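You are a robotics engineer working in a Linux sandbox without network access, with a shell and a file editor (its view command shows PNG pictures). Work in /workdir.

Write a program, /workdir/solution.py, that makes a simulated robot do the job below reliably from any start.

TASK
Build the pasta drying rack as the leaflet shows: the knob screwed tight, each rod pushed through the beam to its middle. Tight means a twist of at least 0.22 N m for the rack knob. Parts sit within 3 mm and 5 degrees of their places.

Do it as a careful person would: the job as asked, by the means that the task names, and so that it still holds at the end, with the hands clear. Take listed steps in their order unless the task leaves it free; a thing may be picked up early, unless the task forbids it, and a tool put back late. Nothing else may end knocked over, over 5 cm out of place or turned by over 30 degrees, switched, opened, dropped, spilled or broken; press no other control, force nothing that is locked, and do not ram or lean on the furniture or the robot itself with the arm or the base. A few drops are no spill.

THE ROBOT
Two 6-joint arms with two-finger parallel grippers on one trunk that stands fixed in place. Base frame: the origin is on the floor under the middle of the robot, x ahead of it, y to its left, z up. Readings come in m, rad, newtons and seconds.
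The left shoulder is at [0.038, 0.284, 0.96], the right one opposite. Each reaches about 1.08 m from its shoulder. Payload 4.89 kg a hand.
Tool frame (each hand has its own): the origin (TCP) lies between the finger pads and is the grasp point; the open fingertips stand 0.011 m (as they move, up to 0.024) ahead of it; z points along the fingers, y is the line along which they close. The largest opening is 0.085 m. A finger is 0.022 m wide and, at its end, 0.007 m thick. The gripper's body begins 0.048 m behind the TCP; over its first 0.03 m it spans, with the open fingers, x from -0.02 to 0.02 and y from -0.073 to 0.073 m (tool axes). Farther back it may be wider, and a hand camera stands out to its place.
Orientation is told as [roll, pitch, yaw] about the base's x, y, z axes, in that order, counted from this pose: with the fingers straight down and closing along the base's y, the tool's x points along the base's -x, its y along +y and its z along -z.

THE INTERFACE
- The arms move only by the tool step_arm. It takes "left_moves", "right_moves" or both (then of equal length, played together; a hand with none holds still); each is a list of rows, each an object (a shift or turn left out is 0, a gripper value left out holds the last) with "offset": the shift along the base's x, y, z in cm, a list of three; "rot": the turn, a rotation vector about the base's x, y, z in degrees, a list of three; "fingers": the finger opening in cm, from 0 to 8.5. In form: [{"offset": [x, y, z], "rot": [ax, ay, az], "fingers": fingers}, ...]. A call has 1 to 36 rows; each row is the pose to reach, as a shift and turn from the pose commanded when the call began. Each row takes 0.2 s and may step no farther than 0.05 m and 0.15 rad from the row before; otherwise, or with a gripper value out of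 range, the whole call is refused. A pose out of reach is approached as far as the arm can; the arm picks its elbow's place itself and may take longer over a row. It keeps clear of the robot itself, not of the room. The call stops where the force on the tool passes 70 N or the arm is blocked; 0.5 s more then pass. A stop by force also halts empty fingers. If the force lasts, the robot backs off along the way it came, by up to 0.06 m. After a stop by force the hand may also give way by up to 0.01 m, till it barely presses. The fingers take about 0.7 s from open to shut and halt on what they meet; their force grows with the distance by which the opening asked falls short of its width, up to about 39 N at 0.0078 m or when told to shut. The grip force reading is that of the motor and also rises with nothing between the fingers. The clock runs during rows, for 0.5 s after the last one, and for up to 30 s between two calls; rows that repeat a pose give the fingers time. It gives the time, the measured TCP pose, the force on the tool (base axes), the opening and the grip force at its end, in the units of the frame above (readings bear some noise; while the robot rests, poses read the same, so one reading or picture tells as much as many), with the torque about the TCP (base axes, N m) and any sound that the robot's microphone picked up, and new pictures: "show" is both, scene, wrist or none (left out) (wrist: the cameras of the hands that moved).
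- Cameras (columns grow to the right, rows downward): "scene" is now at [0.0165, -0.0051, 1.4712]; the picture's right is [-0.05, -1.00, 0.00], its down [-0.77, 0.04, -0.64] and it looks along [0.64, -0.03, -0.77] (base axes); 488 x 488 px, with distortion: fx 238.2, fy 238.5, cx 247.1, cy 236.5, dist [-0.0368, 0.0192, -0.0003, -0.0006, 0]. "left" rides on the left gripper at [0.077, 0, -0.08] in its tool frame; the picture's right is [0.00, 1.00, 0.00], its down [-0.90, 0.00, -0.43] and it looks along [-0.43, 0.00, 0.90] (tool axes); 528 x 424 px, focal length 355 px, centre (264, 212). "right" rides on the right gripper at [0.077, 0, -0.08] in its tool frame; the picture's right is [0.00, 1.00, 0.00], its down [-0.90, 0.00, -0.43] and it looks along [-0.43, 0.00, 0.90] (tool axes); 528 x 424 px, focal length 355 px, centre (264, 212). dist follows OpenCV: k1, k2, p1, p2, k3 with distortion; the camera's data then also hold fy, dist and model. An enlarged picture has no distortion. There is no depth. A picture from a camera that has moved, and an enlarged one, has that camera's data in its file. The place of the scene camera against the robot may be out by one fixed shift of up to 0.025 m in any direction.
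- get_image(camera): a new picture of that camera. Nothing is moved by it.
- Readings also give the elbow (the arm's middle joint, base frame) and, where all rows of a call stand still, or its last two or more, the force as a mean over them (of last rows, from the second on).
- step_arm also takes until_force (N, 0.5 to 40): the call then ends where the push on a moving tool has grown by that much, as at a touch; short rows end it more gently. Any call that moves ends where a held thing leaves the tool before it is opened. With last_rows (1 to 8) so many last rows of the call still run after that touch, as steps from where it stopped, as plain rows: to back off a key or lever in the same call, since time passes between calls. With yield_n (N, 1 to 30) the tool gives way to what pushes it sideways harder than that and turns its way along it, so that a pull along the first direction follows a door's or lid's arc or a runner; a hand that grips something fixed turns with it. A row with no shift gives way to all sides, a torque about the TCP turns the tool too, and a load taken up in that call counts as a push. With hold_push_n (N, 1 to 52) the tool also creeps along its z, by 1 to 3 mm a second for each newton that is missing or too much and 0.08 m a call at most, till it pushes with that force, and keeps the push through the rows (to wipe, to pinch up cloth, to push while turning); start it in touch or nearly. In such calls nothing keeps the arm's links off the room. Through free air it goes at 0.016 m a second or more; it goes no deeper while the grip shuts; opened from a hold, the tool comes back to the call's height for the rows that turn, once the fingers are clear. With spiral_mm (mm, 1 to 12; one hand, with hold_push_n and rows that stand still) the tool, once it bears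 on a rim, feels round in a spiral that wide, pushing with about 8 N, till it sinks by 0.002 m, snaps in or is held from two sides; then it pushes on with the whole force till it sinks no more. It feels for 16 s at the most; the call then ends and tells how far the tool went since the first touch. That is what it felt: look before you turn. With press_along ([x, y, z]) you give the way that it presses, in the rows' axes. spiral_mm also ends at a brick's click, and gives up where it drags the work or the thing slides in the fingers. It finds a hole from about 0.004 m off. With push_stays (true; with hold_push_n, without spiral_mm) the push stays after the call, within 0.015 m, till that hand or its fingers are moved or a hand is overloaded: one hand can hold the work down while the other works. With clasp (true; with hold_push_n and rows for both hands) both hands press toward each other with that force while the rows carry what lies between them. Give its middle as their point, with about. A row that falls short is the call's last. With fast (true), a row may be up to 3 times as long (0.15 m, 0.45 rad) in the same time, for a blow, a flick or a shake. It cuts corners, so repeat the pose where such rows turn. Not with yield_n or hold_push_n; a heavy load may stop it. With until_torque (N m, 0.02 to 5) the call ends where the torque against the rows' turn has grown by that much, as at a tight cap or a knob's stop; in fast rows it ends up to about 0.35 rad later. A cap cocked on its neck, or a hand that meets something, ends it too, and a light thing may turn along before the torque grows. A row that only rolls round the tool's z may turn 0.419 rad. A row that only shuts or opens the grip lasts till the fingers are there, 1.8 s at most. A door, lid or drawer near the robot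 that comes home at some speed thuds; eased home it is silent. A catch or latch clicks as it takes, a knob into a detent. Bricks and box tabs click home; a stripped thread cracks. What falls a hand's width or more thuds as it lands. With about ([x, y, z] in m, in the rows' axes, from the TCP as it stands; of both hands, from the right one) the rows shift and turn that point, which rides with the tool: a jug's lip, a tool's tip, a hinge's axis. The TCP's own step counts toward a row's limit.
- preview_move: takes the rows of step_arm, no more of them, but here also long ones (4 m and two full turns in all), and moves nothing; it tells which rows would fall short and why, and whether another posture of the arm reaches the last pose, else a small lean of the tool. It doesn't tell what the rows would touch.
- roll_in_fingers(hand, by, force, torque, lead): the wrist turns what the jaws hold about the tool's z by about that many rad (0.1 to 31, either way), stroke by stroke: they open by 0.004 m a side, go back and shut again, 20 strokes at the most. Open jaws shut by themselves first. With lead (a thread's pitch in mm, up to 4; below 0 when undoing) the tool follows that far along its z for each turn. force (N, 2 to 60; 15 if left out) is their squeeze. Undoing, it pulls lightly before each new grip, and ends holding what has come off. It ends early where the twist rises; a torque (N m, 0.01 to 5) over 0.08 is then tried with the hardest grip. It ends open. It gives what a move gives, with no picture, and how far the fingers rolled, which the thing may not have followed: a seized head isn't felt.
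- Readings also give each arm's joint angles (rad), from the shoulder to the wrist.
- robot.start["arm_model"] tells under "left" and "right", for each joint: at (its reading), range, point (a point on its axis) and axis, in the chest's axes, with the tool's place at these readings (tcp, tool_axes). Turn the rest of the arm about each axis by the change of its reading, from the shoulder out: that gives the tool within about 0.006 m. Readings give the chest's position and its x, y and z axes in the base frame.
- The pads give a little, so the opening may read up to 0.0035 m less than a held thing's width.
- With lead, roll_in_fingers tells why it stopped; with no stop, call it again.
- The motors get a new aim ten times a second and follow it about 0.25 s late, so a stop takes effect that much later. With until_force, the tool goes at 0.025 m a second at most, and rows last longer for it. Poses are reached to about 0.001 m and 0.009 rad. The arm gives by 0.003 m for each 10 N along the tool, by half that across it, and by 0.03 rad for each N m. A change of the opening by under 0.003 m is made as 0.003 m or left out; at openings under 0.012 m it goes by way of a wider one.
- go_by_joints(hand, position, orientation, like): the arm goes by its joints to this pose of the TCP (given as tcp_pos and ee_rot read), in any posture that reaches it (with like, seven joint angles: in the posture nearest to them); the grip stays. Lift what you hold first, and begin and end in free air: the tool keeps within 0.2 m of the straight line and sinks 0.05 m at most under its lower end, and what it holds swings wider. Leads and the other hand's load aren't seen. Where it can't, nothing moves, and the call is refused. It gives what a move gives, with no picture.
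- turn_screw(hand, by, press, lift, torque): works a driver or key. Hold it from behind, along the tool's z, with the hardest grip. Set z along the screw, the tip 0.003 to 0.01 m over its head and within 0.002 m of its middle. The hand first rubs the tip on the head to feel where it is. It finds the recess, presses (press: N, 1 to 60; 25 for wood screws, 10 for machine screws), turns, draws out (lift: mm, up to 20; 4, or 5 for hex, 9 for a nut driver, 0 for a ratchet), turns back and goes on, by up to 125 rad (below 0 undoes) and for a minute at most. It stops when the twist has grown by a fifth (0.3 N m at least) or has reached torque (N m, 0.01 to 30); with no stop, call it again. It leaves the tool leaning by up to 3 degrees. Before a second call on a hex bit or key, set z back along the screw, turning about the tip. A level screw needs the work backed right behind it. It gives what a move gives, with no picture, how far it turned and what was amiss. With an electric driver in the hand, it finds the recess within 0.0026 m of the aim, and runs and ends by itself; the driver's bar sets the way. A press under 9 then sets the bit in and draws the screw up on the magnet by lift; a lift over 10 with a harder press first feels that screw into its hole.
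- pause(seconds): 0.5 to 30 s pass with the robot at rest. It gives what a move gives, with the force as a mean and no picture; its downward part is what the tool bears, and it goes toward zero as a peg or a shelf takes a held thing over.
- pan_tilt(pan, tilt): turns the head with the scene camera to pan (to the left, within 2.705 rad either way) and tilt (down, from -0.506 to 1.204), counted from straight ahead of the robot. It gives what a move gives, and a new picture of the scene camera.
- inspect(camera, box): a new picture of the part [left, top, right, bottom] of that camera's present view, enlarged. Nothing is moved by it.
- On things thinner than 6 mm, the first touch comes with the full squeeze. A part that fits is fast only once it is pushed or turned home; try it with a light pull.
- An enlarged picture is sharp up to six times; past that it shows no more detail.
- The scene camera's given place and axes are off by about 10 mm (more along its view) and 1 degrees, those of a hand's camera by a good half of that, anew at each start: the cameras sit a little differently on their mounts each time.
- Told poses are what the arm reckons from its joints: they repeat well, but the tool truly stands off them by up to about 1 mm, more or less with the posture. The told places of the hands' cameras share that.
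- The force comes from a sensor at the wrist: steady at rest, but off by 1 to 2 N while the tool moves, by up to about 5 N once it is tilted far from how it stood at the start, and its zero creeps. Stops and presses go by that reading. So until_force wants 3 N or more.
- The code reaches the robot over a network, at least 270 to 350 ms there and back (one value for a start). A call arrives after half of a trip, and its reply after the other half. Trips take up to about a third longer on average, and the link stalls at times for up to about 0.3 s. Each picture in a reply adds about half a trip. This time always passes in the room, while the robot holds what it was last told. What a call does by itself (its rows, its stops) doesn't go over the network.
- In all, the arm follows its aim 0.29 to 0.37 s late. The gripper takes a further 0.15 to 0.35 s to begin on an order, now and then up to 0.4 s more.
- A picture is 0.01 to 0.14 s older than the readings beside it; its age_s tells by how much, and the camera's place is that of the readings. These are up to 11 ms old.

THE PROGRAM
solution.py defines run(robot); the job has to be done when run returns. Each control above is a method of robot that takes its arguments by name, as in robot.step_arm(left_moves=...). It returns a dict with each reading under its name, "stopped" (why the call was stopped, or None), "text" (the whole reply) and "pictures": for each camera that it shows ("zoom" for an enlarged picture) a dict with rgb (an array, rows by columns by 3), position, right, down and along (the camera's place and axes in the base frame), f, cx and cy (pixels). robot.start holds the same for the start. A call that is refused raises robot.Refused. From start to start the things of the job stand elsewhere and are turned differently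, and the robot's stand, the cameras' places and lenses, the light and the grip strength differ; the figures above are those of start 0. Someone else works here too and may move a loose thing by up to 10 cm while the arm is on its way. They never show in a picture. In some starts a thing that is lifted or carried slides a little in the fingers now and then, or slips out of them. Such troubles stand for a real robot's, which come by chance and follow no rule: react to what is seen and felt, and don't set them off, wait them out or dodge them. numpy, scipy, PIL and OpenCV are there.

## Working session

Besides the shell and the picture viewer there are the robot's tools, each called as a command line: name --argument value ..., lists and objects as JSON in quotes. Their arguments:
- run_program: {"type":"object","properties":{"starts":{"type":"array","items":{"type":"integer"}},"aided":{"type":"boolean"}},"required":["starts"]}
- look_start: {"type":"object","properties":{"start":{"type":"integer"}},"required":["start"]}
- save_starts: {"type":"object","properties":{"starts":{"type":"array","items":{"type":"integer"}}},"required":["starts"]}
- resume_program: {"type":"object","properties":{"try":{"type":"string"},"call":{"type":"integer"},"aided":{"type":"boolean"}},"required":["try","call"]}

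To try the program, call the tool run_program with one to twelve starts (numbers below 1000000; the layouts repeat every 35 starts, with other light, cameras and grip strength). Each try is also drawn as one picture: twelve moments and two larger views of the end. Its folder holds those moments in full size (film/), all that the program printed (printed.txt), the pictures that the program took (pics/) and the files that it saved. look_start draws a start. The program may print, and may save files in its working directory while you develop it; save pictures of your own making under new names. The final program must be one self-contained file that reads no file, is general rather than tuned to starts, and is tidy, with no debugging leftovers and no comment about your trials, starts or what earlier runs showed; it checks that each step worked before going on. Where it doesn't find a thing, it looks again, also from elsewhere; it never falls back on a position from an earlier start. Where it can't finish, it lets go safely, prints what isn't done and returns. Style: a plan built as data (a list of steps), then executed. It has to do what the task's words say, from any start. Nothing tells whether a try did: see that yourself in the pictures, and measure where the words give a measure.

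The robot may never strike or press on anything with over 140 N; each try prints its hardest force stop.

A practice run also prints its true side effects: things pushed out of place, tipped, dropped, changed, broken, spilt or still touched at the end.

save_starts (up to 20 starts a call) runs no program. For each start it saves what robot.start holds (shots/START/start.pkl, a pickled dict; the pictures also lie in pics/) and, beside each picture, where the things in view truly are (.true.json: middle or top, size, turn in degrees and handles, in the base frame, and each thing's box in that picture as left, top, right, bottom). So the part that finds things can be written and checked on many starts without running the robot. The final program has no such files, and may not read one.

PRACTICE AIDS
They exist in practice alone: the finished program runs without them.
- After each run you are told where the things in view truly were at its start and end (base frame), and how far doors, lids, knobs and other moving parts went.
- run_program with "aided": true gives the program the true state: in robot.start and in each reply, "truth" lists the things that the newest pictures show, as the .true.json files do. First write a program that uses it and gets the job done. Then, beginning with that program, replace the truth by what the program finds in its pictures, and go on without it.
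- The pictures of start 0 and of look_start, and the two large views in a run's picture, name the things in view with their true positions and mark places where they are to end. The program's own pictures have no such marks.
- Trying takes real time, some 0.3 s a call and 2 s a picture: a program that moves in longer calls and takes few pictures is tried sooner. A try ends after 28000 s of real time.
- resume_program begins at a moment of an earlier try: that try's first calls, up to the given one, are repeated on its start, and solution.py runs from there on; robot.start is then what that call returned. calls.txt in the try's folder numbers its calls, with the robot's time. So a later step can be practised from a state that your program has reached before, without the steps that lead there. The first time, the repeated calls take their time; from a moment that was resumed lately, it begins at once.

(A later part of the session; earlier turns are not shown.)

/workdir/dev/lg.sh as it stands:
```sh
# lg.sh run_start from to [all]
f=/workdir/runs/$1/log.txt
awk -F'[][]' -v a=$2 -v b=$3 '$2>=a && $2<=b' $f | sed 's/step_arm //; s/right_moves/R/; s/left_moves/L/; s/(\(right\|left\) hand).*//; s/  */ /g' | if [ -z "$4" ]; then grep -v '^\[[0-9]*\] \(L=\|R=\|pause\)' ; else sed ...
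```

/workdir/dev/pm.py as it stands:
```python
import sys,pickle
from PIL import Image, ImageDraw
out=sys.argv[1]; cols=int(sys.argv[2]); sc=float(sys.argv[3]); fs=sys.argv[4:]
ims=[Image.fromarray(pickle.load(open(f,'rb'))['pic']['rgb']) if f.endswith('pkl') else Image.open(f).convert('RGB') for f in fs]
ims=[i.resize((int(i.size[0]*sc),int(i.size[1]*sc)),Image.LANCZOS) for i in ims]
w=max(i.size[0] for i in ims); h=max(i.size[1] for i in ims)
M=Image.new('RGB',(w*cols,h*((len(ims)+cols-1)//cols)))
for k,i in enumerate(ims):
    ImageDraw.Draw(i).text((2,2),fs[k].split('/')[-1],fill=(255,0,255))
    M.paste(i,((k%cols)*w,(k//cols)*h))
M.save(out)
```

```bash
cd /workdir/dev; W=230 sh lg.sh 021_start8 226 279 all | grep -v TRUE
```

```text
[226] fit f226_086_regard_rod S 0.86 W 0.95 183 moved mm [-0.1 0. -0. ] deg [-0. 0. -0.]
[226] fit f226_087_find_beam_beam S 1.00 W 1.00 33 moved mm [-0.1 0. 0.3] deg [-0. 0. 0.] at [0.7595 0.0618 0.9758] -44.9
[227] R=4 t 652.6 at [ 0.6865 -0.0685 1.0041] F [-1.2 -1.5 -0.1] o 0.0096 34.6 
[228] R=4 t 654.4 at [ 0.6866 -0.0682 1.0042] F [-0.7 -1.4 -0.1] o 0.0096 35.2 
[229] R=4 t 656.1 at [ 0.6864 -0.0682 1.0055] F [-0.7 -2. 0.1] o 0.0096 34.4 
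[230] R=4 t 657.9 at [ 0.6862 -0.0685 1.0044] F [-1.5 -1.7 0.2] o 0.0096 35.3 
[231] R=6 until_force=5 t 660.0 at [ 0.6973 -0.0567 1.0047] F [-0.7 -1.4 -0.4] o 0.0096 35.5 
[232] R=18 until_force=10 t 664.5 at [ 0.7536 -0.0009 1.0046] F [-0.8 -1.6 0. ] o 0.0096 34.5 
[232] let go rod mm [-42. -0.1 0.5] deg [ 0.1 -0. -0.1]
[233] R=1 t 666.0 at [ 0.7536 -0.0009 1.0047] F [-0.7 -1.4 0.4] o 0.0285 0.2 
[234] R=4 t 667.8 at [ 0.7312 -0.0236 1.0555] F [-0.6 -0.7 0.4] o 0.0285 0.0 
[235] R=4 t 669.5 at [ 0.7013 -0.0533 1.0557] F [-0.1 -0.6 0.2] o 0.0285 0.0 
[236] R=2 t 670.9 at [ 0.7111 -0.0429 1.0333] F [-0.6 -1.1 0.5] o 0.0285 0.0 
[237] R=4 until_force=6 t 673.6 at [ 0.7244 -0.0304 1.0042] F [-0.5 -1.5 0.5] o 0.0285 0.0 
[238] R=1 t 675.3 at [ 0.7244 -0.0304 1.0043] F [-0.6 -1.4 0.4] o 0.0099 35.0 
[239] R=24 until_force=10 t 677.4 at [ 0.7285 -0.0263 1.0052] F [-1.5 -2.1 2.5] o 0.0099 34.9 stopped in row 6 
[240] R=1 t 679.0 at [ 0.7284 -0.0268 1.0043] F [-1.1 -1.3 0.2] o 0.0276 0.1 
[241] R=3 t 680.5 at [ 0.7055 -0.0491 1.0553] F [-0.7 -1.5 -0.4] o 0.0276 0.1 
[242] R=5 t 682.5 at [ 0.725 -0.0294 1.1185] F [-1. -1.6 -0.4] o 0.0852 0.1 
[243] fit f243_088_find_beam_beam S 0.99 W 0.99 399 moved mm [ 0.6 4.1 -0.1] deg [-0.9 -0.1 0.3] at [0.7628 0.0643 0.9756] -44.6
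[243] fit f243_089_rod_offsets_rod S 0.66 W 0.13 162 moved mm [-15.5 0.3 0. ] deg [-0. -0.3 -0.3] at [0.7804 0.0256 0.9929] 45.1
[244] R=4 t 685.0 at [ 0.7251 -0.0312 1.0568] F [-1.4 -1.2 0.7] o 0.0285 0.1 
[245] R=2 t 686.4 at [ 0.7337 -0.021 1.0354] F [ 0. -1.5 0.7] o 0.0285 0.1 
[246] R=4 until_force=6 t 689.2 at [ 0.7461 -0.0084 1.0045] F [-0.5 -1.8 1.2] o 0.0285 0.0 
[247] R=1 t 690.7 at [ 0.7461 -0.0084 1.0046] F [-0.5 -1.4 1.3] o 0.0096 34.7 
[248] R=10 until_force=10 t 693.6 at [0.7564 0.0015 1.0049] F [-4.5 -4.7 2.2] o 0.0096 35.2 
[249] R=1 t 695.2 at [0.7568 0.0026 1.0041] F [-0.6 -1.5 0. ] o 0.0276 0.0 
[250] R=4 t 696.9 at [ 0.7357 -0.0198 1.0559] F [-0.7 -0.7 -0.3] o 0.0276 0.0 
[251] R=4 t 698.6 at [ 0.73 -0.0247 1.12 ] F [-0.7 -0.9 0.2] o 0.0852 0.0 
[252] fit f252_090_find_beam_beam S 1.00 W 1.00 397 moved mm [ 0. -0. 0.4] deg [ 0.3 -0. 0. ] at [0.7628 0.0643 0.976 ] -44.5
[252] fit f252_091_rod_offsets_rod S 0.82 W 0.52 124 moved mm [-12.4 0.1 -0. ] deg [-0. -0.5 -0.4] at [0.7828 0.0276 0.9931] 45.0
[253] R=4 t 701.8 at [ 0.7264 -0.029 1.0558] F [-0.9 -1.5 0.6] o 0.0279 0.0 
[254] R=2 t 703.1 at [ 0.7359 -0.0202 1.0343] F [-0.6 -1.4 0.3] o 0.0279 0.1 
[255] R=4 until_force=6 t 705.9 at [ 0.7489 -0.0075 1.0045] F [-1.3 -1.6 0.5] o 0.0279 0.0 
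[256] R=1 t 707.4 at [ 0.7489 -0.0075 1.0045] F [-1.1 -1.6 0.7] o 0.0099 35.0 
[257] R=9 until_force=10 t 710.1 at [0.7578 0.0017 1.0045] F [-0.9 -2.4 -0.3] o 0.0099 34.8 
[258] R=1 t 711.7 at [0.7578 0.0016 1.0045] F [-1.1 -1.7 -0.3] o 0.0276 0.0 
[259] R=4 t 713.4 at [ 0.736 -0.021 1.0551] F [-0.7 -0.7 -0.3] o 0.0276 0.0 
[260] R=5 t 715.4 at [ 0.7301 -0.026 1.1195] F [-0.5 -1.2 -0.1] o 0.0852 0.1 
[261] fit f261_092_find_beam_beam S 0.99 W 0.99 400 moved mm [-0.1 -0.1 -0. ] deg [0.3 0. 0. ] at [0.7627 0.0643 0.976 ] -44.5
[261] fit f261_093_rod_offsets_rod S 0.94 W 0.89 120 moved mm [-14.8 -0.1 -0. ] deg [ 0. -1.3 0.4] at [0.781 0.0257 0.993 ] 45.9
[262] R=4 t 718.6 at [ 0.7246 -0.0312 1.0554] F [-0.2 -1.2 0.6] o 0.0276 0.3 
[263] R=2 t 719.9 at [ 0.7341 -0.0222 1.0341] F [-1. -1.4 0.1] o 0.0276 0.0 
[264] R=4 until_force=6 t 722.6 at [ 0.7472 -0.0091 1.0043] F [-1. -1.7 -0.1] o 0.0276 0.0 
[265] R=1 t 724.4 at [ 0.7472 -0.0091 1.0043] F [-0.8 -1.6 0.3] o 0.0099 35.4 
[266] R=10 until_force=10 t 726.6 at [ 0.7518 -0.0047 1.005 ] F [-2. -2.3 1. ] o 0.0099 34.8 stopped in row 7 
[267] R=1 t 728.1 at [ 0.7517 -0.0037 1.0039] F [-0.8 -1.2 0.3] o 0.0276 0.0 
[268] R=3 t 729.7 at [ 0.7294 -0.0267 1.0553] F [ 0.1 -1.5 0. ] o 0.0276 0.0 
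[269] R=4 t 731.5 at [ 0.729 -0.0263 1.12 ] F [-0.4 -1.6 -0.2] o 0.0852 0.0 
[270] fit f270_094_find_beam_beam S 0.99 W 0.99 399 moved mm [ 0.4 2.3 -0.3] deg [-1.2 0. 0.2] at [0.7645 0.0656 0.9756] -44.3
[270] fit f270_095_rod_offsets_rod S 0.96 W 0.92 162 moved mm [-11.3 -0.3 0. ] deg [ 0. 0.2 -0.4] at [0.7858 0.0297 0.9929] 45.4
[271] R=4 t 734.6 at [ 0.7309 -0.027 1.0571] F [-0.6 -1.4 0.2] o 0.0276 0.1 
[272] R=2 t 736.0 at [ 0.7383 -0.0167 1.0349] F [-0.8 -0.8 0.5] o 0.0276 0.0 
[273] R=4 until_force=6 t 738.8 at [ 0.7515 -0.0034 1.0049] F [-0.4 -1.6 0.2] o 0.0276 0.0 
[274] R=1 t 740.9 at [ 0.7516 -0.0035 1.005 ] F [-0.4 -1.8 0. ] o 0.0096 35.1 
[275] R=9 until_force=10 t 743.6 at [0.7597 0.0046 1.0046] F [-0.8 -2.2 0.2] o 0.0096 35.0 
[276] R=1 t 745.1 at [0.7598 0.0046 1.0047] F [-0.9 -2.4 -0.1] o 0.0285 0.1 
[277] R=4 t 746.8 at [ 0.7389 -0.0171 1.0557] F [-0.1 -1.1 0.9] o 0.0285 0.2 
[278] R=4 t 748.6 at [ 0.7335 -0.0223 1.1206] F [ 0.2 -0.6 -0.2] o 0.0852 0.0 
[279] fit f279_096_find_beam_beam S 0.99 W 0.99 397 moved mm [-0.1 0.2 0.3] deg [ 0.3 -0. -0.1] at [0.7646 0.0658 0.9759] -44.3
[279] fit f279_097_rod_offsets_rod S 0.96 W 0.87 149 moved mm [0.4 0.4 0. ] deg [ 0. 0.4 -0. ] at [0.7935 0.0387 0.9929] 45.7
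[279] STEP push the second inner rod to its middle t 748.6
[279] take rod right cost 1.8 opening 0.028 spin mm [0. 0. 0.] deg [ 0. 0. 180.] goal False
```

```bash
cd /workdir/dev; python pm.py /workdir/pics/m.png 2 0.8 ../runs/021_start8/f243_089* ../runs/021_start8/f252_091* ../runs/021_start8/f261_093* ../runs/021_start8/f279_097*
```

```text
(no output)
```

View /workdir/pics/m.png

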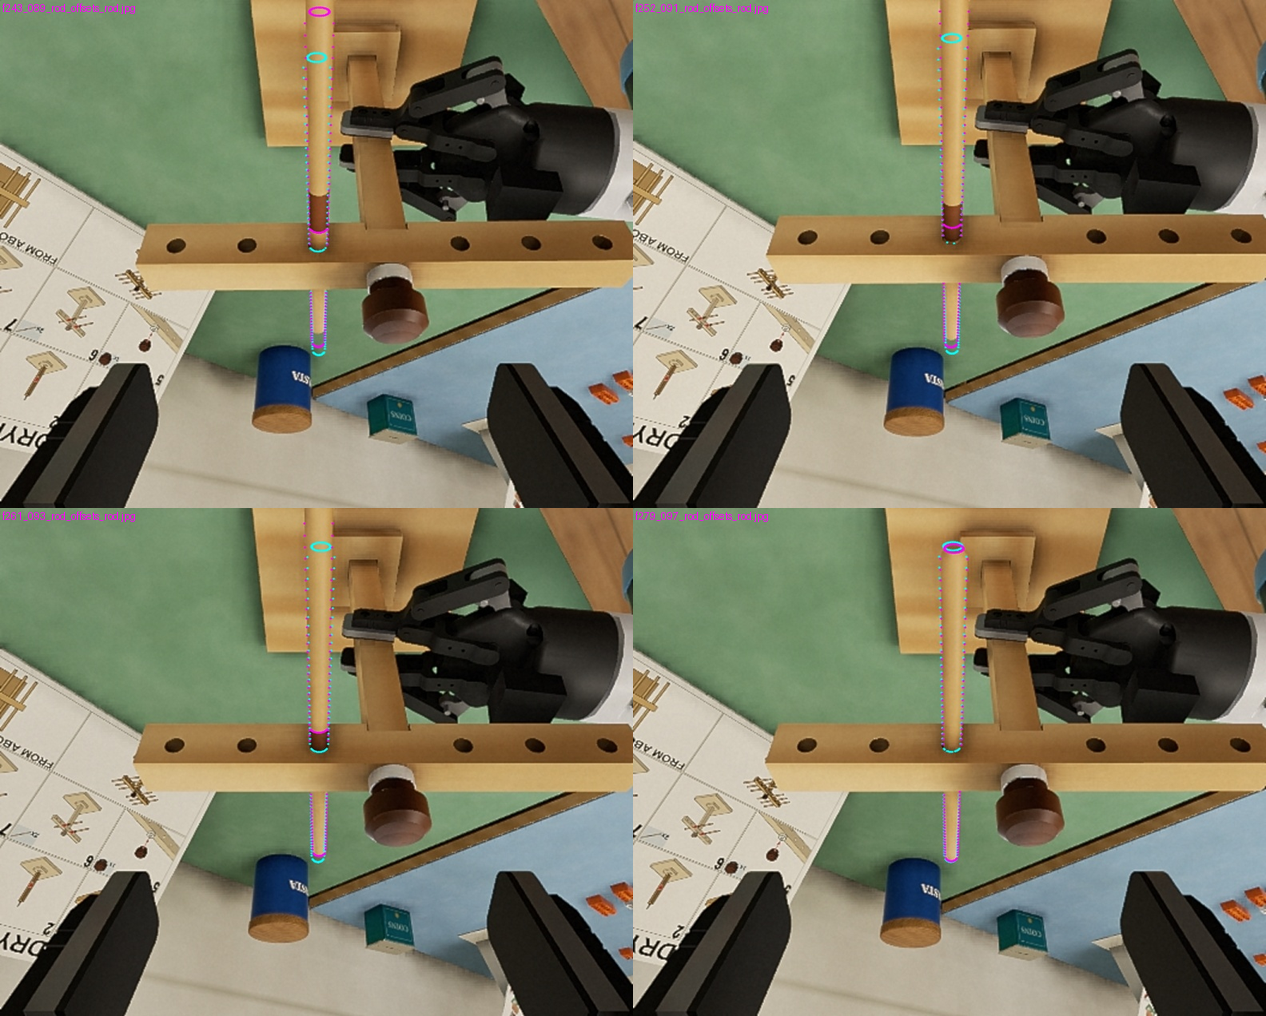

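```bash
cd /workdir/dev; W=190 sh lg.sh 021_start8 515 604 | grep -v 'TRUE \(rack\|spacer\|pasta\)' | cut -c1-170
```

```text
[515] fit f515_210_find_beam_beam S 0.99 W 0.99 170 moved mm [ 0. -1.1 0.7] deg [-0.3 0. 0.1] at [0.7667 0.0686 0.9751] -43.9
[515] fit f515_211_rod_offsets_rod S 0.71 W 0.14 150 moved mm [ 0.1 -0. -0. ] deg [ 0. -1.3 0.2] at [ 0.8534 -0.0145 0.9917] 46.3
[515] STEP push the second outer rod to its middle t 1288.0
[515] take rod right cost 3.8 opening 0.024 spin mm [0. 0. 0.] deg [ 0. 0. 180.] goal False
[518] fit f518_212_locate_rod S 1.00 W 1.00 150 moved mm [ 0.6 -0.1 0.3] deg [ 0. -0.2 0. ] at [ 0.7099 -0.3768 0.7571] 97.3
[522] TRUE drying rod [0.709, -0.377, 0.817] 7.0 90
[523] fit f523_214_regard_rod S 0.96 W 0.90 121 moved mm [-0. 0. -0.1] deg [0. 0.2 0. ]
[524] TRUE drying rod [0.723, -0.012, 1.223] 65.0 77
[525] TRUE drying rod [0.626, 0.095, 1.103] 139.0 91
[526] fit f526_216_regard_rod S 0.86 W 0.94 122 moved mm [ 0.2 -0.1 -0.2] deg [0. 0.1 0. ]
[526] fit f526_217_find_beam_beam S 0.96 W 0.96 105 moved mm [-0. 0.5 -0.1] deg [0.1 0.1 0. ] at [0.7671 0.069 0.9751] -43.9
[527] TRUE drying rod [0.582, 0.051, 0.984] 139.0 90
[528] fit f528_219_regard_rod S 0.89 W 0.94 173 moved mm [ 0.3 0.1 -0.3] deg [-0. -0. -0.]
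[528] fit f528_220_find_beam_beam S 1.00 W 1.00 32 moved mm [-0.4 0. 0.5] deg [ 0. 0. -0.] at [0.7668 0.0693 0.9756] -43.9
[529] TRUE drying rod [0.587, 0.055, 0.993] 139.0 90
[531] TRUE drying rod [0.587, 0.055, 0.991] 139.0 90
[533] TRUE drying rod [0.598, 0.066, 0.992] 136.0 90
[534] TRUE drying rod [0.653, 0.123, 0.991] 132.0 89
[534] let go rod mm [-42. -0.5 0.3] deg [-0.1 -0.3 0.3]
[535] TRUE drying rod [0.653, 0.123, 0.991] 129.0 89
[541] TRUE drying rod [0.658, 0.129, 0.992] 130.0 89
[541] TRUE drying rod [0.741, 0.1, 0.992] 144.0 92
[543] TRUE drying rod [0.824, 0.014, 0.992] 143.0 91
[545] fit f545_221_find_beam_beam S 0.98 W 0.98 159 moved mm [-0.1 3.2 -0.4] deg [-0.6 -0.1 -1.1] at [0.7689 0.0717 0.9752] -45.0
[545] fit f545_222_rod_offsets_rod S 0.70 W 0.13 162 moved mm [-4.4 -0.2 0. ] deg [-0. 1.2 1.5] at [0.6814 0.1535 0.9926] 46.5
[550] TRUE drying rod [0.659, 0.132, 0.992] 130.0 90
[554] fit f554_223_find_beam_beam S 0.96 W 0.96 162 moved mm [-0.1 -0.5 0. ] deg [ 0.1 -0.1 -0.1] at [0.7685 0.0714 0.9752] -45.1
[554] fit f554_224_rod_offsets_rod S 0.68 W 0.14 152 moved mm [11.7 -0. 0. ] deg [-0. 0.2 0.7] at [0.6923 0.1648 0.9922] 45.6
[559] TRUE drying rod [0.652, 0.124, 0.992] 131.0 90
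[563] fit f563_225_find_beam_beam S 0.97 W 0.98 163 moved mm [-0. 1.2 -0.9] deg [-0.1 -0. 0.1] at [0.7694 0.0722 0.9743] -45.0
[563] fit f563_226_rod_offsets_rod S 0.62 W 0.12 150 moved mm [ 1. -0.1 0. ] deg [-0. -0.6 -0. ] at [0.6855 0.1579 0.9915] 45.0
[563] STEP check all rods t 1386.1
[565] fit f565_227_find_beam_beam S 0.97 W 0.97 274 moved mm [ 0. -1.8 1.3] deg [ 0.2 -0.1 -0.1] at [0.7681 0.0709 0.9757] -45.1
[565] fit f565_228_rod_offsets_rod S 0.94 W 0.90 150 moved mm [0.5 0.4 0. ] deg [-0. 0.4 -0.1] at [0.7966 0.0434 0.9926] 44.8
[565] fit f565_229_rod_offsets_rod S 0.94 W 0.79 150 moved mm [ 0.3 -0.4 -0. ] deg [-0. 0.4 0.3] at [0.7406 0.0993 0.9927] 45.2
[565] fit f565_230_rod_offsets_rod S 0.99 W 0.98 165 moved mm [-1.5 0.3 0. ] deg [ 0. 0.4 -0.4] at [0.8235 0.0136 0.9926] 44.5
[565] fit f565_231_rod_offsets_rod S 0.99 W 0.94 152 moved mm [0.6 0.2 0. ] deg [ 0. 0.5 -0.4] at [0.7122 0.1283 0.9927] 44.5
[565] fit f565_232_rod_offsets_rod S 1.00 W 1.00 124 moved mm [-18.9 -0. -0. ] deg [-0. -1.5 0.4] at [ 0.8397 -0.0272 0.9929] 45.3
[565] fit f565_233_rod_offsets_rod S 0.87 W 0.90 125 moved mm [-20.7 -0. -0. ] deg [-0. 0.4 1.2] at [0.669 0.1414 0.993 ] 46.1
[567] fit f567_234_find_beam_beam S 0.99 W 0.99 161 moved mm [ 0.3 0.2 -0.3] deg [ 0.2 -0. 0. ] at [0.7685 0.0708 0.9753] -45.1
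[567] fit f567_235_rod_offsets_rod S 0.99 W 0.99 120 moved mm [-18.7 -0.2 -0. ] deg [ 0. -1.6 0.4] at [ 0.8403 -0.0273 0.9925] 45.4
[572] TRUE drying rod [0.854, -0.013, 0.992] 131.0 89
[573] TRUE drying rod [0.854, -0.013, 0.992] 144.0 91
[576] fit f576_236_find_beam_beam S 0.98 W 0.98 163 moved mm [-0.4 -0. 0.4] deg [0.3 0. 0. ] at [0.7682 0.0711 0.9757] -45.1
[576] fit f576_237_rod_offsets_rod S 0.67 W 0.13 140 moved mm [-9.9 0.1 0. ] deg [ 0. -1.8 0. ] at [0.6765 0.1492 0.9929] 44.9
[585] fit f585_238_find_beam_beam S 0.98 W 0.97 246 moved mm [-0. -0.2 -0.2] deg [-0.3 -0.1 -0.2] at [0.7681 0.071 0.9755] -45.2
[585] fit f585_239_rod_offsets_rod S 0.96 W 0.93 150 moved mm [0.6 0.1 0. ] deg [-0. 0.5 0. ] at [0.7968 0.0433 0.9925] 44.8
[585] fit f585_240_rod_offsets_rod S 0.92 W 0.80 150 moved mm [ 0.2 -0.6 0. ] deg [-0. 0.5 0.5] at [0.7407 0.0993 0.9924] 45.2
[585] fit f585_241_rod_offsets_rod S 1.00 W 0.99 165 moved mm [-1.3 0. 0. ] deg [-0. 0.6 -0.2] at [0.8236 0.0135 0.9926] 44.6
[585] fit f585_242_rod_offsets_rod S 0.96 W 0.97 151 moved mm [0.6 0. 0. ] deg [ 0. 0.4 -0.3] at [0.7123 0.1284 0.9924] 44.5
[585] fit f585_243_rod_offsets_rod S 0.98 W 0.96 151 moved mm [ 1.2 0.2 -0. ] deg [-0. 0.6 0.1] at [ 0.8534 -0.0131 0.9926] 44.9
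[585] fit f585_244_rod_offsets_rod S 0.72 W 0.21 167 moved mm [-3.1 0.3 0. ] deg [ 0. -1. 0.3] at [0.6813 0.1543 0.9924] 45.1
[587] fit f587_245_find_beam_beam S 0.99 W 0.99 163 moved mm [0.1 0.5 0.1] deg [-0.2 0. 0.1] at [0.7685 0.0712 0.9756] -45.2
[587] fit f587_246_rod_offsets_rod S 0.75 W 0.21 149 moved mm [-9.4 0.2 0. ] deg [-0. -2.4 -0.1] at [0.6772 0.15 0.9926] 44.8
[592] TRUE drying rod [0.666, 0.138, 0.992] 130.0 89
[596] fit f596_247_find_beam_beam S 0.99 W 0.97 247 moved mm [-0.1 -0.5 -0. ] deg [ 0.1 -0. -0. ] at [0.768 0.071 0.9756] -45.2
[596] fit f596_248_rod_offsets_rod S 0.96 W 0.92 150 moved mm [0.6 0.3 0. ] deg [-0. 0.5 -0.1] at [0.7966 0.0435 0.9926] 44.8
[596] fit f596_249_rod_offsets_rod S 0.96 W 0.91 150 moved mm [ 0.4 -0.5 -0. ] deg [-0. 0.5 0.4] at [0.7406 0.0994 0.9925] 45.2
[596] fit f596_250_rod_offsets_rod S 0.97 W 0.97 165 moved mm [-1.3 0.1 0. ] deg [-0. 0.6 -0.2] at [0.8236 0.0136 0.9927] 44.6
[596] fit f596_251_rod_offsets_rod S 0.97 W 0.95 152 moved mm [0.6 0.1 0. ] deg [ 0. 0.5 -0.3] at [0.7122 0.1284 0.9925] 44.5
[596] fit f596_252_rod_offsets_rod S 0.96 W 0.95 151 moved mm [ 1.3 0.2 -0. ] deg [-0. 0.5 0.1] at [ 0.8535 -0.0129 0.9927] 44.9
[596] fit f596_253_rod_offsets_rod S 0.76 W 0.09 156 moved mm [-17.1 -0.2 -0. ] deg [-0. 1.3 1.7] at [0.6716 0.1442 0.9927] 46.5
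[598] fit f598_254_find_beam_beam S 0.97 W 0.97 163 moved mm [ 0.1 0.2 -0. ] deg [-0.4 -0. 0. ] at [0.7682 0.0711 0.9755] -45.2
[598] fit f598_255_rod_offsets_rod S 0.72 W 0.13 162 moved mm [-0.2 -0.1 0. ] deg [ 0. -0.8 -0.1] at [0.6837 0.1562 0.9924] 44.8
[598] STEP take the hands away t 1450.8
[601] TRUE drying rod [0.662, 0.134, 0.991] 122.0 88
[601] TRUE drying rod [0.793, 0.04, 0.991] 135.0 90
[601] TRUE drying rod [0.82, 0.01, 0.991] 134.0 90
[601] TRUE drying rod [0.85, -0.017, 0.991] 135.0 90
[604] PRINT The rack is built.
```

```bash
cd /workdir/dev; W=190 sh lg.sh 021_start16 560 677 | grep -v 'TRUE \(rack\|spacer\|pasta\)' | grep -v find_beam| cut -c1-170
```

```text
[560] fit f560_221_regard_rod S 0.98 W 0.98 88 moved mm [-0.3 0. 0.3] deg [-0. -0.1 -0. ]
[561] TRUE drying rod [0.861, -0.06, 0.757] -60.0 90
[562] TRUE drying rod [0.86, -0.06, 0.746] -60.0 90
[562] let go rod mm [-124.6 -60.4 -248.1] deg [ 0.1 -1. -14.1]
[572] TRUE drying rod [0.903, 0.067, 0.991] 133.0 89
[572] TRUE drying rod [0.792, 0.182, 0.992] 131.0 89
[572] TRUE drying rod [0.876, 0.096, 0.991] 131.0 89
[572] take rod right cost 5.4 opening 0.02 spin mm [0. 0. 0.] deg [0. 0. 0.] goal False
[574] fit f574_223_locate_rod S 0.99 W 0.98 149 moved mm [-0. -0. 0.] deg [ 0. -0.1 0.4] at [ 0.86 -0.06 0.7445] 30.4
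[578] TRUE drying rod [0.861, -0.06, 0.804] -60.0 90
[579] fit f579_225_regard_rod S 0.93 W 0.97 118 moved mm [ 0. 0.1 -0.4] deg [-0.1 0.3 -0.3]
[580] TRUE drying rod [0.793, 0.182, 0.992] 134.0 90
[580] TRUE drying rod [0.763, 0.21, 0.992] 132.0 90
[580] TRUE drying rod [0.682, 0.186, 1.104] -51.0 91
[582] fit f582_237_regard_rod S 0.84 W 0.94 116 moved mm [ 0.2 -0.1 -0.3] deg [ 0.1 -0. 0.1]
[583] TRUE drying rod [0.849, 0.125, 0.991] 134.0 90
[583] TRUE drying rod [0.636, 0.14, 0.98] -44.0 90
[584] fit f584_240_regard_rod S 0.85 W 0.95 163 moved mm [-0.1 0. 0.1] deg [-0. -0. -0.]
[585] TRUE drying rod [0.639, 0.144, 0.991] -44.0 90
[586] TRUE drying rod [0.651, 0.156, 0.99] -42.0 89
[587] TRUE drying rod [0.876, 0.096, 0.991] 134.0 90
[587] TRUE drying rod [0.707, 0.211, 0.991] -41.0 89
[587] let go rod mm [-41.5 0. -0.2] deg [-0. 0.2 -0. ]
[588] TRUE drying rod [0.707, 0.211, 0.991] -32.0 88
[594] TRUE drying rod [0.904, 0.069, 0.992] 135.0 91
[594] TRUE drying rod [0.796, 0.186, 0.992] 140.0 91
[594] TRUE drying rod [0.878, 0.098, 0.992] 139.0 91
[594] TRUE drying rod [0.767, 0.214, 0.992] 139.0 91
[594] TRUE drying rod [0.713, 0.218, 0.991] -37.0 89
[598] fit f598_243_rod_offsets_rod S 0.63 W 0.18 150 moved mm [-12.8 -0. -0. ] deg [-0. 0.1 1.3] at [0.731 0.2361 0.9908] 44.7
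[602] TRUE drying rod [0.712, 0.217, 0.991] -42.0 89
[603] TRUE drying rod [0.722, 0.226, 0.991] -42.0 89
[606] TRUE drying rod [0.722, 0.225, 0.991] -39.0 89
[607] fit f607_245_rod_offsets_rod S 0.69 W 0.20 148 moved mm [ 6.8 -0.4 -0. ] deg [ 0. -0.8 0.2] at [0.7457 0.2495 0.9903] 44.1
[612] TRUE drying rod [0.717, 0.222, 0.991] -40.0 89
[616] fit f616_247_rod_offsets_rod S 0.77 W 0.19 132 moved mm [-7.8 0.3 0. ] deg [ 0. -0. 0.1] at [0.7345 0.2394 0.9908] 44.1
[621] TRUE drying rod [0.722, 0.227, 0.991] -39.0 89
[625] fit f625_249_rod_offsets_rod S 0.68 W 0.14 148 moved mm [5.5 0.3 0. ] deg [ 0. -0.6 0.2] at [0.7441 0.2486 0.9912] 44.1
[630] TRUE drying rod [0.719, 0.223, 0.991] -40.0 89
[634] fit f634_251_rod_offsets_rod S 0.69 W 0.21 162 moved mm [-1.7 -0.1 -0. ] deg [0. 0. 0.3] at [0.7384 0.2427 0.9916] 44.2
[639] TRUE drying rod [0.719, 0.225, 0.991] -39.0 89
[643] fit f643_253_rod_offsets_rod S 0.65 W 0.19 162 moved mm [23.1 0.5 0. ] deg [-0. -0.3 0.2] at [0.7566 0.2607 0.9906] 43.8
[648] TRUE drying rod [0.703, 0.209, 0.991] -41.0 89
[652] fit f652_255_rod_offsets_rod S 0.51 W 0.55 177 moved mm [58.1 0.4 0. ] deg [-0. -1.2 -0.1] at [0.7819 0.2849 0.9902] 43.6
[657] TRUE drying rod [0.667, 0.174, 0.992] -43.0 90
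[658] TRUE drying rod [0.663, 0.17, 0.992] -44.0 90
[659] TRUE drying rod [0.662, 0.171, 0.99] -39.0 89
[660] PRINT push the second outer rod to its middle: it doesn't come right
[660] STEP free the hands t 1538.4
[662] TRUE drying rod [0.792, 0.183, 0.991] 135.0 90
[662] TRUE drying rod [0.659, 0.167, 0.988] -31.0 88
[664] STEP find the parts t 1544.1
[673] stock top 0.7394 missing [] rod rest [ 0.901 -0.245 0.739] 118;
[673] STEP choose a site for the rack t 1568.1
[673] STEP clear the site t 1568.1
[673] STEP set the base on the site t 1568.1
[673] STEP lay the parts ready t 1568.1
[673] STEP push the second outer rod to its middle t 1568.1
[677] fit f677_257_rod_offsets_rod S 0.48 W 0.65 147 moved mm [-1.4 0.4 -0. ] deg [-0. -0. -0.2] at [0.7354 0.2406 0.9908] 43.9
[677] PRINT push the second outer rod to its middle: a rod isn't in its hole
[677] STEP free the hands t 1583.2
[677] STEP find the parts t 1583.2
```

```bash
cd /workdir/dev; for x in "1 287 291" "5 229 233" "5 422 426" "1 464 470" "5 490 496" "5 510 519" "6 372 378" "8 413 418" "8 431 441" "6 466 479"; do set -- $x; echo "== $x"; W=200 sh lg.sh 021_start$1 $2 $3 all | grep -v 'TRUE \(rack\|spacer\|pasta\)' | cut -c1-170; done
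```

```text
== 1 287 291
[287] fit f287_092_regard_rod S 0.94 W 0.98 121 moved mm [ 0.3 -0. -0.3] deg [0. 0. 0.]
[288] R=25 t 798.1 at [0.7166 0.0935 1.1144] F [ 2.3 -0.6 -0.9] o 0.0095 37.0 
[288] TRUE drying rod [0.723, 0.098, 1.104] 113.0 88
[289] fit f289_094_regard_rod S 0.85 W 0.92 121 moved mm [ 0. 0. -0.1] deg [ 0. -2.6 0. ]
[289] fit f289_095_find_beam_beam S 0.99 W 0.99 332 moved mm [-0.4 0.2 0.3] deg [-0.2 -0.1 -0.1] at [0.8088 0.1105 0.9746] -54.8
[290] R=14 t 802.5 at [0.6637 0.0568 0.9951] F [ 1.1 -0.2 -0.8] o 0.0095 36.6 
[290] TRUE drying rod [0.67, 0.061, 0.983] 106.0 87
[291] fit f291_107_regard_rod S 0.58 W 0.73 98 moved mm [ -1.7 0.1 -11.3] deg [-0.1 28.7 -0.1]
[291] fit f291_108_find_beam_beam S 0.00 W 0.00 0 moved mm [-0. 0. 0.] deg [ 0. 0. -0.] at [0.8088 0.1105 0.9746] -54.8
[291] PRINT push the second inner rod to its middle: the beam isn't where it was
[291] STEP free the hands t 802.5
== 5 229 233
[229] fit f229_127_regard_rod S 0.91 W 0.91 99 moved mm [-8.2 -0.1 7.7] deg [ -0. -31.4 -0.1]
[230] R=14 t 691.5 at [ 0.7286 -0.0268 1.1209] F [ 0. -0.3 -0.2] o 0.0096 37.7 
[230] TRUE drying rod [0.731, -0.023, 1.104] -16.0 95
[231] fit f231_129_regard_rod S 0.91 W 0.92 92 moved mm [0.1 0. 0.3] deg [ 0. -3.3 0. ]
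[231] fit f231_130_find_beam_beam S 0.97 W 0.98 379 moved mm [-0.5 4.1 0.4] deg [-1.2 0.1 0.4] at [0.7633 0.064 0.9742] -44.9
[232] R=14 t 695.7 at [ 0.6888 -0.0672 1.0052] F [-0.3 0.3 -0.1] o 0.0096 37.8 
[232] TRUE drying rod [0.69, -0.064, 0.988] -45.0 90
[233] fit f233_132_regard_rod S 0.92 W 0.96 126 moved mm [ 0.3 0. -0.5] deg [-0. -0.2 -0. ]
[233] fit f233_133_find_beam_beam S 0.00 W 0.00 2 moved mm [-0. 0. 0.] deg [-0. -0. 0.] at [0.7633 0.064 0.9742] -44.9
[233] PRINT push the first inner rod to its middle: the beam isn't where it was
[233] STEP free the hands t 695.7
== 5 422 426
[422] R=26 t 1095.3 at [ 0.7487 -0.0511 1.2476] F [ 0. -0.1 1.1] o 0.0096 37.5 
[422] TRUE drying rod [0.757, -0.044, 1.238] -12.0 101
[423] R=8 t 1097.8 at [0.6499 0.0622 1.1149] F [ 0.5 -0.4 0.6] o 0.0096 38.0 
[423] TRUE drying rod [0.655, 0.069, 1.104] -51.0 89
[424] fit f424_222_regard_rod S 0.88 W 0.96 120 moved mm [-0.9 -0.1 0.8] deg [ 0. -0. 0.]
[424] fit f424_223_find_beam_beam S 0.93 W 0.93 173 moved mm [ 0.1 0.9 -0.9] deg [ 0.2 -0.4 -0.4] at [0.7658 0.0667 0.9733] -44.8
[425] R=14 t 1102.0 at [0.6034 0.0166 0.9951] F [-0.3 -0.4 0.2] o 0.0096 37.5 
[425] TRUE drying rod [0.608, 0.023, 0.984] -35.0 91
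[426] fit f426_235_regard_rod S 0.86 W 0.82 110 moved mm [ 2.7 0.1 -6.8] deg [ 0. 14.5 0.1]
[426] fit f426_236_find_beam_beam S 0.00 W 0.00 0 moved mm [0. 0. 0.] deg [0. 0. 0.] at [0.7658 0.0667 0.9733] -44.8
[426] PRINT push the second middle rod to its middle: the beam isn't where it was
[426] STEP free the hands t 1102.0
== 1 464 470
[464] R=3 t 1184.9 at [0.7017 0.1333 1.053 ] F [ 1.4 0.4 -0.5] o 0.0284 0.0 
[465] R=5 t 1186.9 at [0.6955 0.1288 1.1179] F [ 1.4 0.6 -0.1] o 0.0851 0.1 
[466] fit f466_161_find_beam_beam S 0.96 W 0.97 237 moved mm [0.2 0.1 0. ] deg [-0.1 -0.1 -0.2] at [0.8121 0.1134 0.9734] -55.3
[466] fit f466_162_rod_offsets_rod S 0.89 W 0.89 150 moved mm [ 0.1 -0. 0. ] deg [-0. 0.3 0.6] at [0.7669 0.1793 0.9906] 35.3
[466] STEP push the first outer rod to its middle t 1186.9
[466] take rod right cost 2.4 opening 0.028 spin mm [0. 0. 0.] deg [ -0. -31.3 177.3] goal False
[467] R=24 t 1193.4 at [ 0.8147 -0.3894 0.8308] F [0.4 0.5 1. ] o 0.0851 0.1 
[468] fit f468_163_locate_rod S 0.96 W 0.96 143 moved mm [ 0.5 -0. 0.7] deg [-0. 0. -0.] at [ 0.8082 -0.4451 0.7567] 113.0
[469] R=3 t 1196.2 at [ 0.8102 -0.4172 0.7946] F [0.6 0.6 1.3] o 0.0281 0.0 
[470] R=4 until_force=6 t 1198.8 at [ 0.8081 -0.4364 0.771 ] F [ 0.1 -1.1 2. ] o 0.0281 0.1 stopped in row 3 
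[470] PRINT push the first outer rod to its middle: the fingers met something on their way to the rod
[470] STEP free the hands t 1198.8
== 5 490 496
[490] R=3 t 1257.7 at [0.652 0.0651 1.0528] F [0.4 0.5 0.2] o 0.0285 0.2 
[491] R=4 t 1259.4 at [0.6454 0.0592 1.1173] F [0.5 0.2 0.2] o 0.0851 0.1 
[492] fit f492_255_find_beam_beam S 0.96 W 0.96 229 moved mm [ 0. 0.2 -0.2] deg [-0.1 0. -0. ] at [0.7645 0.066 0.9733] -44.9
[492] fit f492_256_rod_offsets_rod S 0.96 W 0.93 150 moved mm [0.6 0.4 0. ] deg [-0. 0.9 0.1] at [0.708 0.1233 0.9904] 45.2
[492] STEP push the first outer rod to its middle t 1259.4
[492] take rod right cost 2.6 opening 0.028 spin mm [0. 0. 0.] deg [20. 0. 0.] goal False
[493] R=23 t 1265.5 at [ 0.7471 -0.4066 0.8293] F [ 0.5 -0.8 -0.3] o 0.0851 0.0 
[494] fit f494_257_locate_rod S 0.95 W 0.94 150 moved mm [-1.2 -2.8 2.2] deg [-0. -0.1 -0. ] at [ 0.7285 -0.3556 0.7575] 83.3
[495] R=3 t 1268.1 at [ 0.7388 -0.3825 0.7963] F [ 0.6 -1.1 -0.7] o 0.0275 0.1 
[496] R=4 until_force=6 t 1270.6 at [ 0.7323 -0.3651 0.7714] F [ 0.7 -0.4 1. ] o 0.0275 0.1 stopped in row 4 
[496] PRINT push the first outer rod to its middle: the fingers met something on their way to the rod
[496] STEP free the hands t 1270.6
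== 5 510 519
[510] L=11 t 1306.2 at [0.7317 0.0916 1.1201] F [-0.4 -0.6 0. ] o 0.0851 0.0 
[511] fit f511_258_find_beam_beam S 0.95 W 0.93 121 moved mm [0.2 1. 0.4] deg [-0. 0.3 -0.1] at [0.7595 0.0636 0.9736] -44.6
[512] L=26 t 1313.2 at [0.8163 0.2933 1.0375] F [-0.3 1.3 -1.2] o 0.0605 0.0 
[513] L=18 t 1317.6 at [0.704 0.1203 0.8942] F [-0.5 0.4 -0.4] o 0.0605 0.0 
[514] L=19 until_force=3 t 1322.3 at [0.7605 0.0648 0.8788] F [-0.9 1. -0.6] o 0.0605 0.0 
[515] L=1 t 1324.0 at [0.7605 0.0648 0.8789] F [-0.3 1. -0.6] o 0.0237 38.1 
[515] take rod right cost 2.6 opening 0.028 spin mm [0. 0. 0.] deg [ -0. -31.3 177.3] goal False
[516] R=20 t 1328.9 at [ 0.7581 -0.3079 0.8296] F [ 0.2 -0.7 -0.1] o 0.0851 0.1 
[516] TRUE drying rod [0.819, 0.007, 0.992] -45.0 90
[517] fit f517_259_locate_rod S 0.99 W 0.99 146 moved mm [-0.8 -2.2 1.3] deg [-0. -0.3 -0.1] at [ 0.7279 -0.3552 0.7565] 83.2
[518] R=3 t 1331.5 at [ 0.7441 -0.3324 0.7954] F [0.1 0.4 0. ] o 0.0285 0.0 
[519] R=4 until_force=6 t 1334.0 at [ 0.7344 -0.3478 0.7708] F [ 0.4 -0.4 1.1] o 0.0285 0.0 stopped in row 3 
[519] PRINT push the first outer rod to its middle: the fingers met something on their way to the rod
[519] STEP free the hands t 1334.0
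== 6 372 378
[372] R=3 t 992.3 at [0.6578 0.068 1.0549] F [-0.6 0.5 -0.9] o 0.028 0.1 
[373] R=5 t 994.3 at [0.6529 0.0619 1.1186] F [-0.6 0.5 -0.7] o 0.0852 0.0 
[374] fit f374_242_find_beam_beam S 0.96 W 0.96 235 moved mm [-0.2 -0.8 -0.7] deg [ 0.1 -0. -0.2] at [0.7685 0.0686 0.9733] -44.3
[374] fit f374_243_rod_offsets_rod S 0.97 W 0.97 150 moved mm [ 0.3 -0.3 0. ] deg [-0. 0.3 0.3] at [0.712 0.1247 0.9906] 46.0
[374] STEP push the first outer rod to its middle t 994.3
[374] take rod right cost 2.5 opening 0.028 spin mm [0. 0. 0.] deg [ -0. -31.3 177.3] goal False
[375] R=26 t 1001.1 at [ 0.8735 -0.3339 0.8295] F [-1.2 -0.1 0.5] o 0.0852 0.1 
[376] fit f376_244_locate_rod S 0.97 W 0.98 146 moved mm [ 0.2 -0.1 0.8] deg [ 0. -0.1 0. ] at [ 0.866 -0.3895 0.7564] 110.4
[377] R=3 t 1003.8 at [ 0.871 -0.3613 0.7958] F [-1.5 -0.6 0.1] o 0.0284 0.0 
[377] TRUE drying rod [0.808, -0.006, 0.992] 131.0 89
[378] R=4 until_force=6 t 1006.4 at [ 0.8683 -0.3807 0.7706] F [-2.2 -0.3 1.7] o 0.028 0.2 stopped in row 4 
[378] PRINT push the first outer rod to its middle: the fingers met something on their way to the rod
[378] STEP free the hands t 1006.4
== 8 413 418
[413] fit f413_179_find_beam_beam S 0.97 W 0.97 231 moved mm [ 0.3 -0.1 -0.2] deg [-0. -0. 0.] at [0.7683 0.0701 0.9751] -45.3
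[413] fit f413_180_rod_offsets_rod S 0.96 W 0.92 150 moved mm [ 0.5 0.1 -0. ] deg [ 0. 0.1 -0.3] at [0.7126 0.1277 0.9923] 44.4
[413] STEP push the first outer rod to its middle t 1042.9
[413] take rod right cost 2.6 opening 0.028 spin mm [0. 0. 0.] deg [ -0. -31.3 177.3] goal False
[414] R=26 t 1049.8 at [ 0.7308 -0.3254 0.8313] F [2.7 0.9 0.4] o 0.0852 0.0 
[415] R=2 t 1051.2 at [ 0.7309 -0.3254 0.8314] F [2.1 0.9 0.4] o 0.0852 0.2 
[416] fit f416_181_locate_rod S 1.00 W 1.00 141 moved mm [ 0.7 -0.4 0.3] deg [-0. -0.2 -0.1] at [ 0.7102 -0.3768 0.7572] 97.3
[417] R=3 t 1053.8 at [ 0.7206 -0.3498 0.7951] F [ 1.9 1.5 -0.5] o 0.0285 0.1 
[418] R=4 until_force=6 t 1056.4 at [ 0.7143 -0.3668 0.7714] F [1.7 1.5 0. ] o 0.0285 0.0 stopped in row 3 
[418] PRINT push the first outer rod to its middle: the fingers met something on their way to the rod
[418] STEP free the hands t 1056.4
== 8 431 441
[431] stock top 0.7398 missing [] rod rest [ 0.807 -0.364 0.74 ] 97; rod [ 0.909 -0.352 0.757] 97; rod [ 0.71 -0.377 0.757] 97;
[431] STEP choose a site for the rack t 1087.4
[431] STEP clear the site t 1087.4
[431] STEP set the base on the site t 1087.4
[431] STEP lay the parts ready t 1087.4
[431] STEP push the first outer rod to its middle t 1087.4
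[432] L=11 t 1092.8 at [0.7331 0.0952 1.121 ] F [ 0.8 -1.6 -0.5] o 0.0852 0.2 
[433] fit f433_182_find_beam_beam S 0.96 W 0.94 117 moved mm [-0.1 0.5 0.1] deg [-0. 0. -0.1] at [0.7624 0.0676 0.975 ] -45.3
[434] L=26 t 1099.8 at [0.8191 0.2951 1.0396] F [ 0.1 -4.7 -0.6] o 0.0603 0.0 
[435] L=18 t 1104.3 at [0.7067 0.1221 0.8952] F [ 0.8 -5.9 -0.6] o 0.0603 0.1 
[436] L=18 until_force=3 t 1108.9 at [0.7619 0.0668 0.8817] F [ 0.9 -5.7 -0.6] o 0.0603 0.0 
[437] L=1 t 1110.9 at [0.7619 0.0668 0.8818] F [ 0.9 -5.8 -0.5] o 0.0237 35.4 
[437] take rod right cost 2.7 opening 0.028 spin mm [0. 0. 0.] deg [20. 0. 0.] goal False
[438] R=20 t 1115.9 at [ 0.7429 -0.4231 0.8305] F [ 0.2 -2.2 0.1] o 0.0849 0.0 
[439] fit f439_183_locate_rod S 1.00 W 1.00 141 moved mm [-1.8 -0.3 0.6] deg [ 0. 0.1 -0. ] at [ 0.7102 -0.379 0.7575] 97.3
[440] R=3 t 1117.9 at [ 0.7273 -0.4025 0.7959] F [ 0.8 -1.5 0.2] o 0.0276 0.1 
[441] R=4 until_force=6 t 1120.5 at [ 0.7161 -0.3869 0.7711] F [ 0.7 -1.1 1.4] o 0.0276 0.0 stopped in row 3 
[441] PRINT push the first outer rod to its middle: the fingers met something on their way to the rod
[441] STEP free the hands t 1120.5
== 6 466 479
[466] L=18 t 1236.9 at [0.7056 0.1275 0.8929] F [-4.4 -0.9 -5.4] o 0.06 0.0 hardest press of base, trunk or arm so far: 34 N
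[467] L=18 until_force=3 t 1241.4 at [0.7663 0.0772 0.8797] F [-5.2 -0.9 -5.1] o 0.06 0.1 hardest press of base, trunk or arm so far: 34 N
[468] L=1 t 1243.2 at [0.7664 0.0776 0.8797] F [-3.9 0.1 -5.4] o 0.024 21.9 hardest press of base, trunk or arm so far: 34 N
[468] TRUE drying rod [0.792, -0.077, 0.988] 126.0 88
[468] TRUE drying rod [0.739, 0.108, 0.992] 140.0 90
[468] TRUE drying rod [0.707, 0.131, 0.992] -38.0 90
[468] take rod right cost 5.5 opening 0.02 spin mm [0. 0. 0.] deg [0. 0. 0.] goal False
[469] R=19 t 1247.9 at [ 0.761 -0.1893 0.8326] F [-0.9 0.8 -0.7] o 0.0852 0.0 hardest press of base, trunk or arm so far: 34 N
[470] fit f470_297_locate_rod S 0.99 W 0.99 154 moved mm [ 1.4 -1.2 -0.4] deg [ 0. -0.1 0.1] at [ 0.8019 -0.1498 0.7432] 45.1
[471] R=3 t 1250.6 at [ 0.7799 -0.1724 0.7938] F [-0.4 0.7 -0.9] o 0.02 0.0 hardest press of base, trunk or arm so far: 34 N
[472] R=4 until_force=6 t 1253.2 at [ 0.7925 -0.1599 0.7661] F [-0.8 1.1 0.1] o 0.02 0.1 stopped in row 4 
[472] TRUE drying rod [0.803, 0.06, 0.992] 140.0 90
[473] R=1 t 1254.4 at [ 0.7919 -0.1612 0.767 ] F [-0.8 0.8 -0.4] o 0.02 0.0 hardest press of base, trunk or arm so far: 34 N
[474] R=1 t 1256.1 at [ 0.7919 -0.1612 0.767 ] F [-0.7 0.7 -0.4] o 0.01 21.5 hardest press of base, trunk or arm so far: 34 N
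[475] R=6 t 1258.3 at [ 0.7921 -0.1611 0.8271] F [-1.1 0.8 -0.4] o 0.01 22.1 hardest press of base, trunk or arm so far: 34 N
[475] TRUE drying rod [0.802, -0.151, 0.805] -45.0 90
[476] fit f476_299_regard_rod S 0.89 W 0.97 126 moved mm [ 0.3 0. -1.3] deg [0. 0.4 0.1]
[477] R=26 t 1266.3 at [0.4836 0.0243 1.1066] F [-0.4 0.5 -1.2] o 0.01 21.7 hardest press of base, trunk or arm so far: 34 N
[477] TRUE drying rod [0.798, -0.08, 0.988] 127.0 88
[477] TRUE drying rod [0.486, 0.032, 1.082] -115.0 108
[478] R=13 t 1269.8 at [0.6156 0.0817 1.1254] F [-0.6 0.8 -0.4] o 0.01 21.9 hardest press of base, trunk or arm so far: 34 N
[478] TRUE drying rod [0.625, 0.092, 1.103] -53.0 92
[479] fit f479_311_regard_rod S 0.57 W 0.59 118 moved mm [ 16.8 -0.4 -22. ] deg [ 0.9 9.1 -0.1]
[479] PRINT push the second outer rod to its middle: the rod has turned too far in the fingers
[479] STEP free the hands t 1269.8
```

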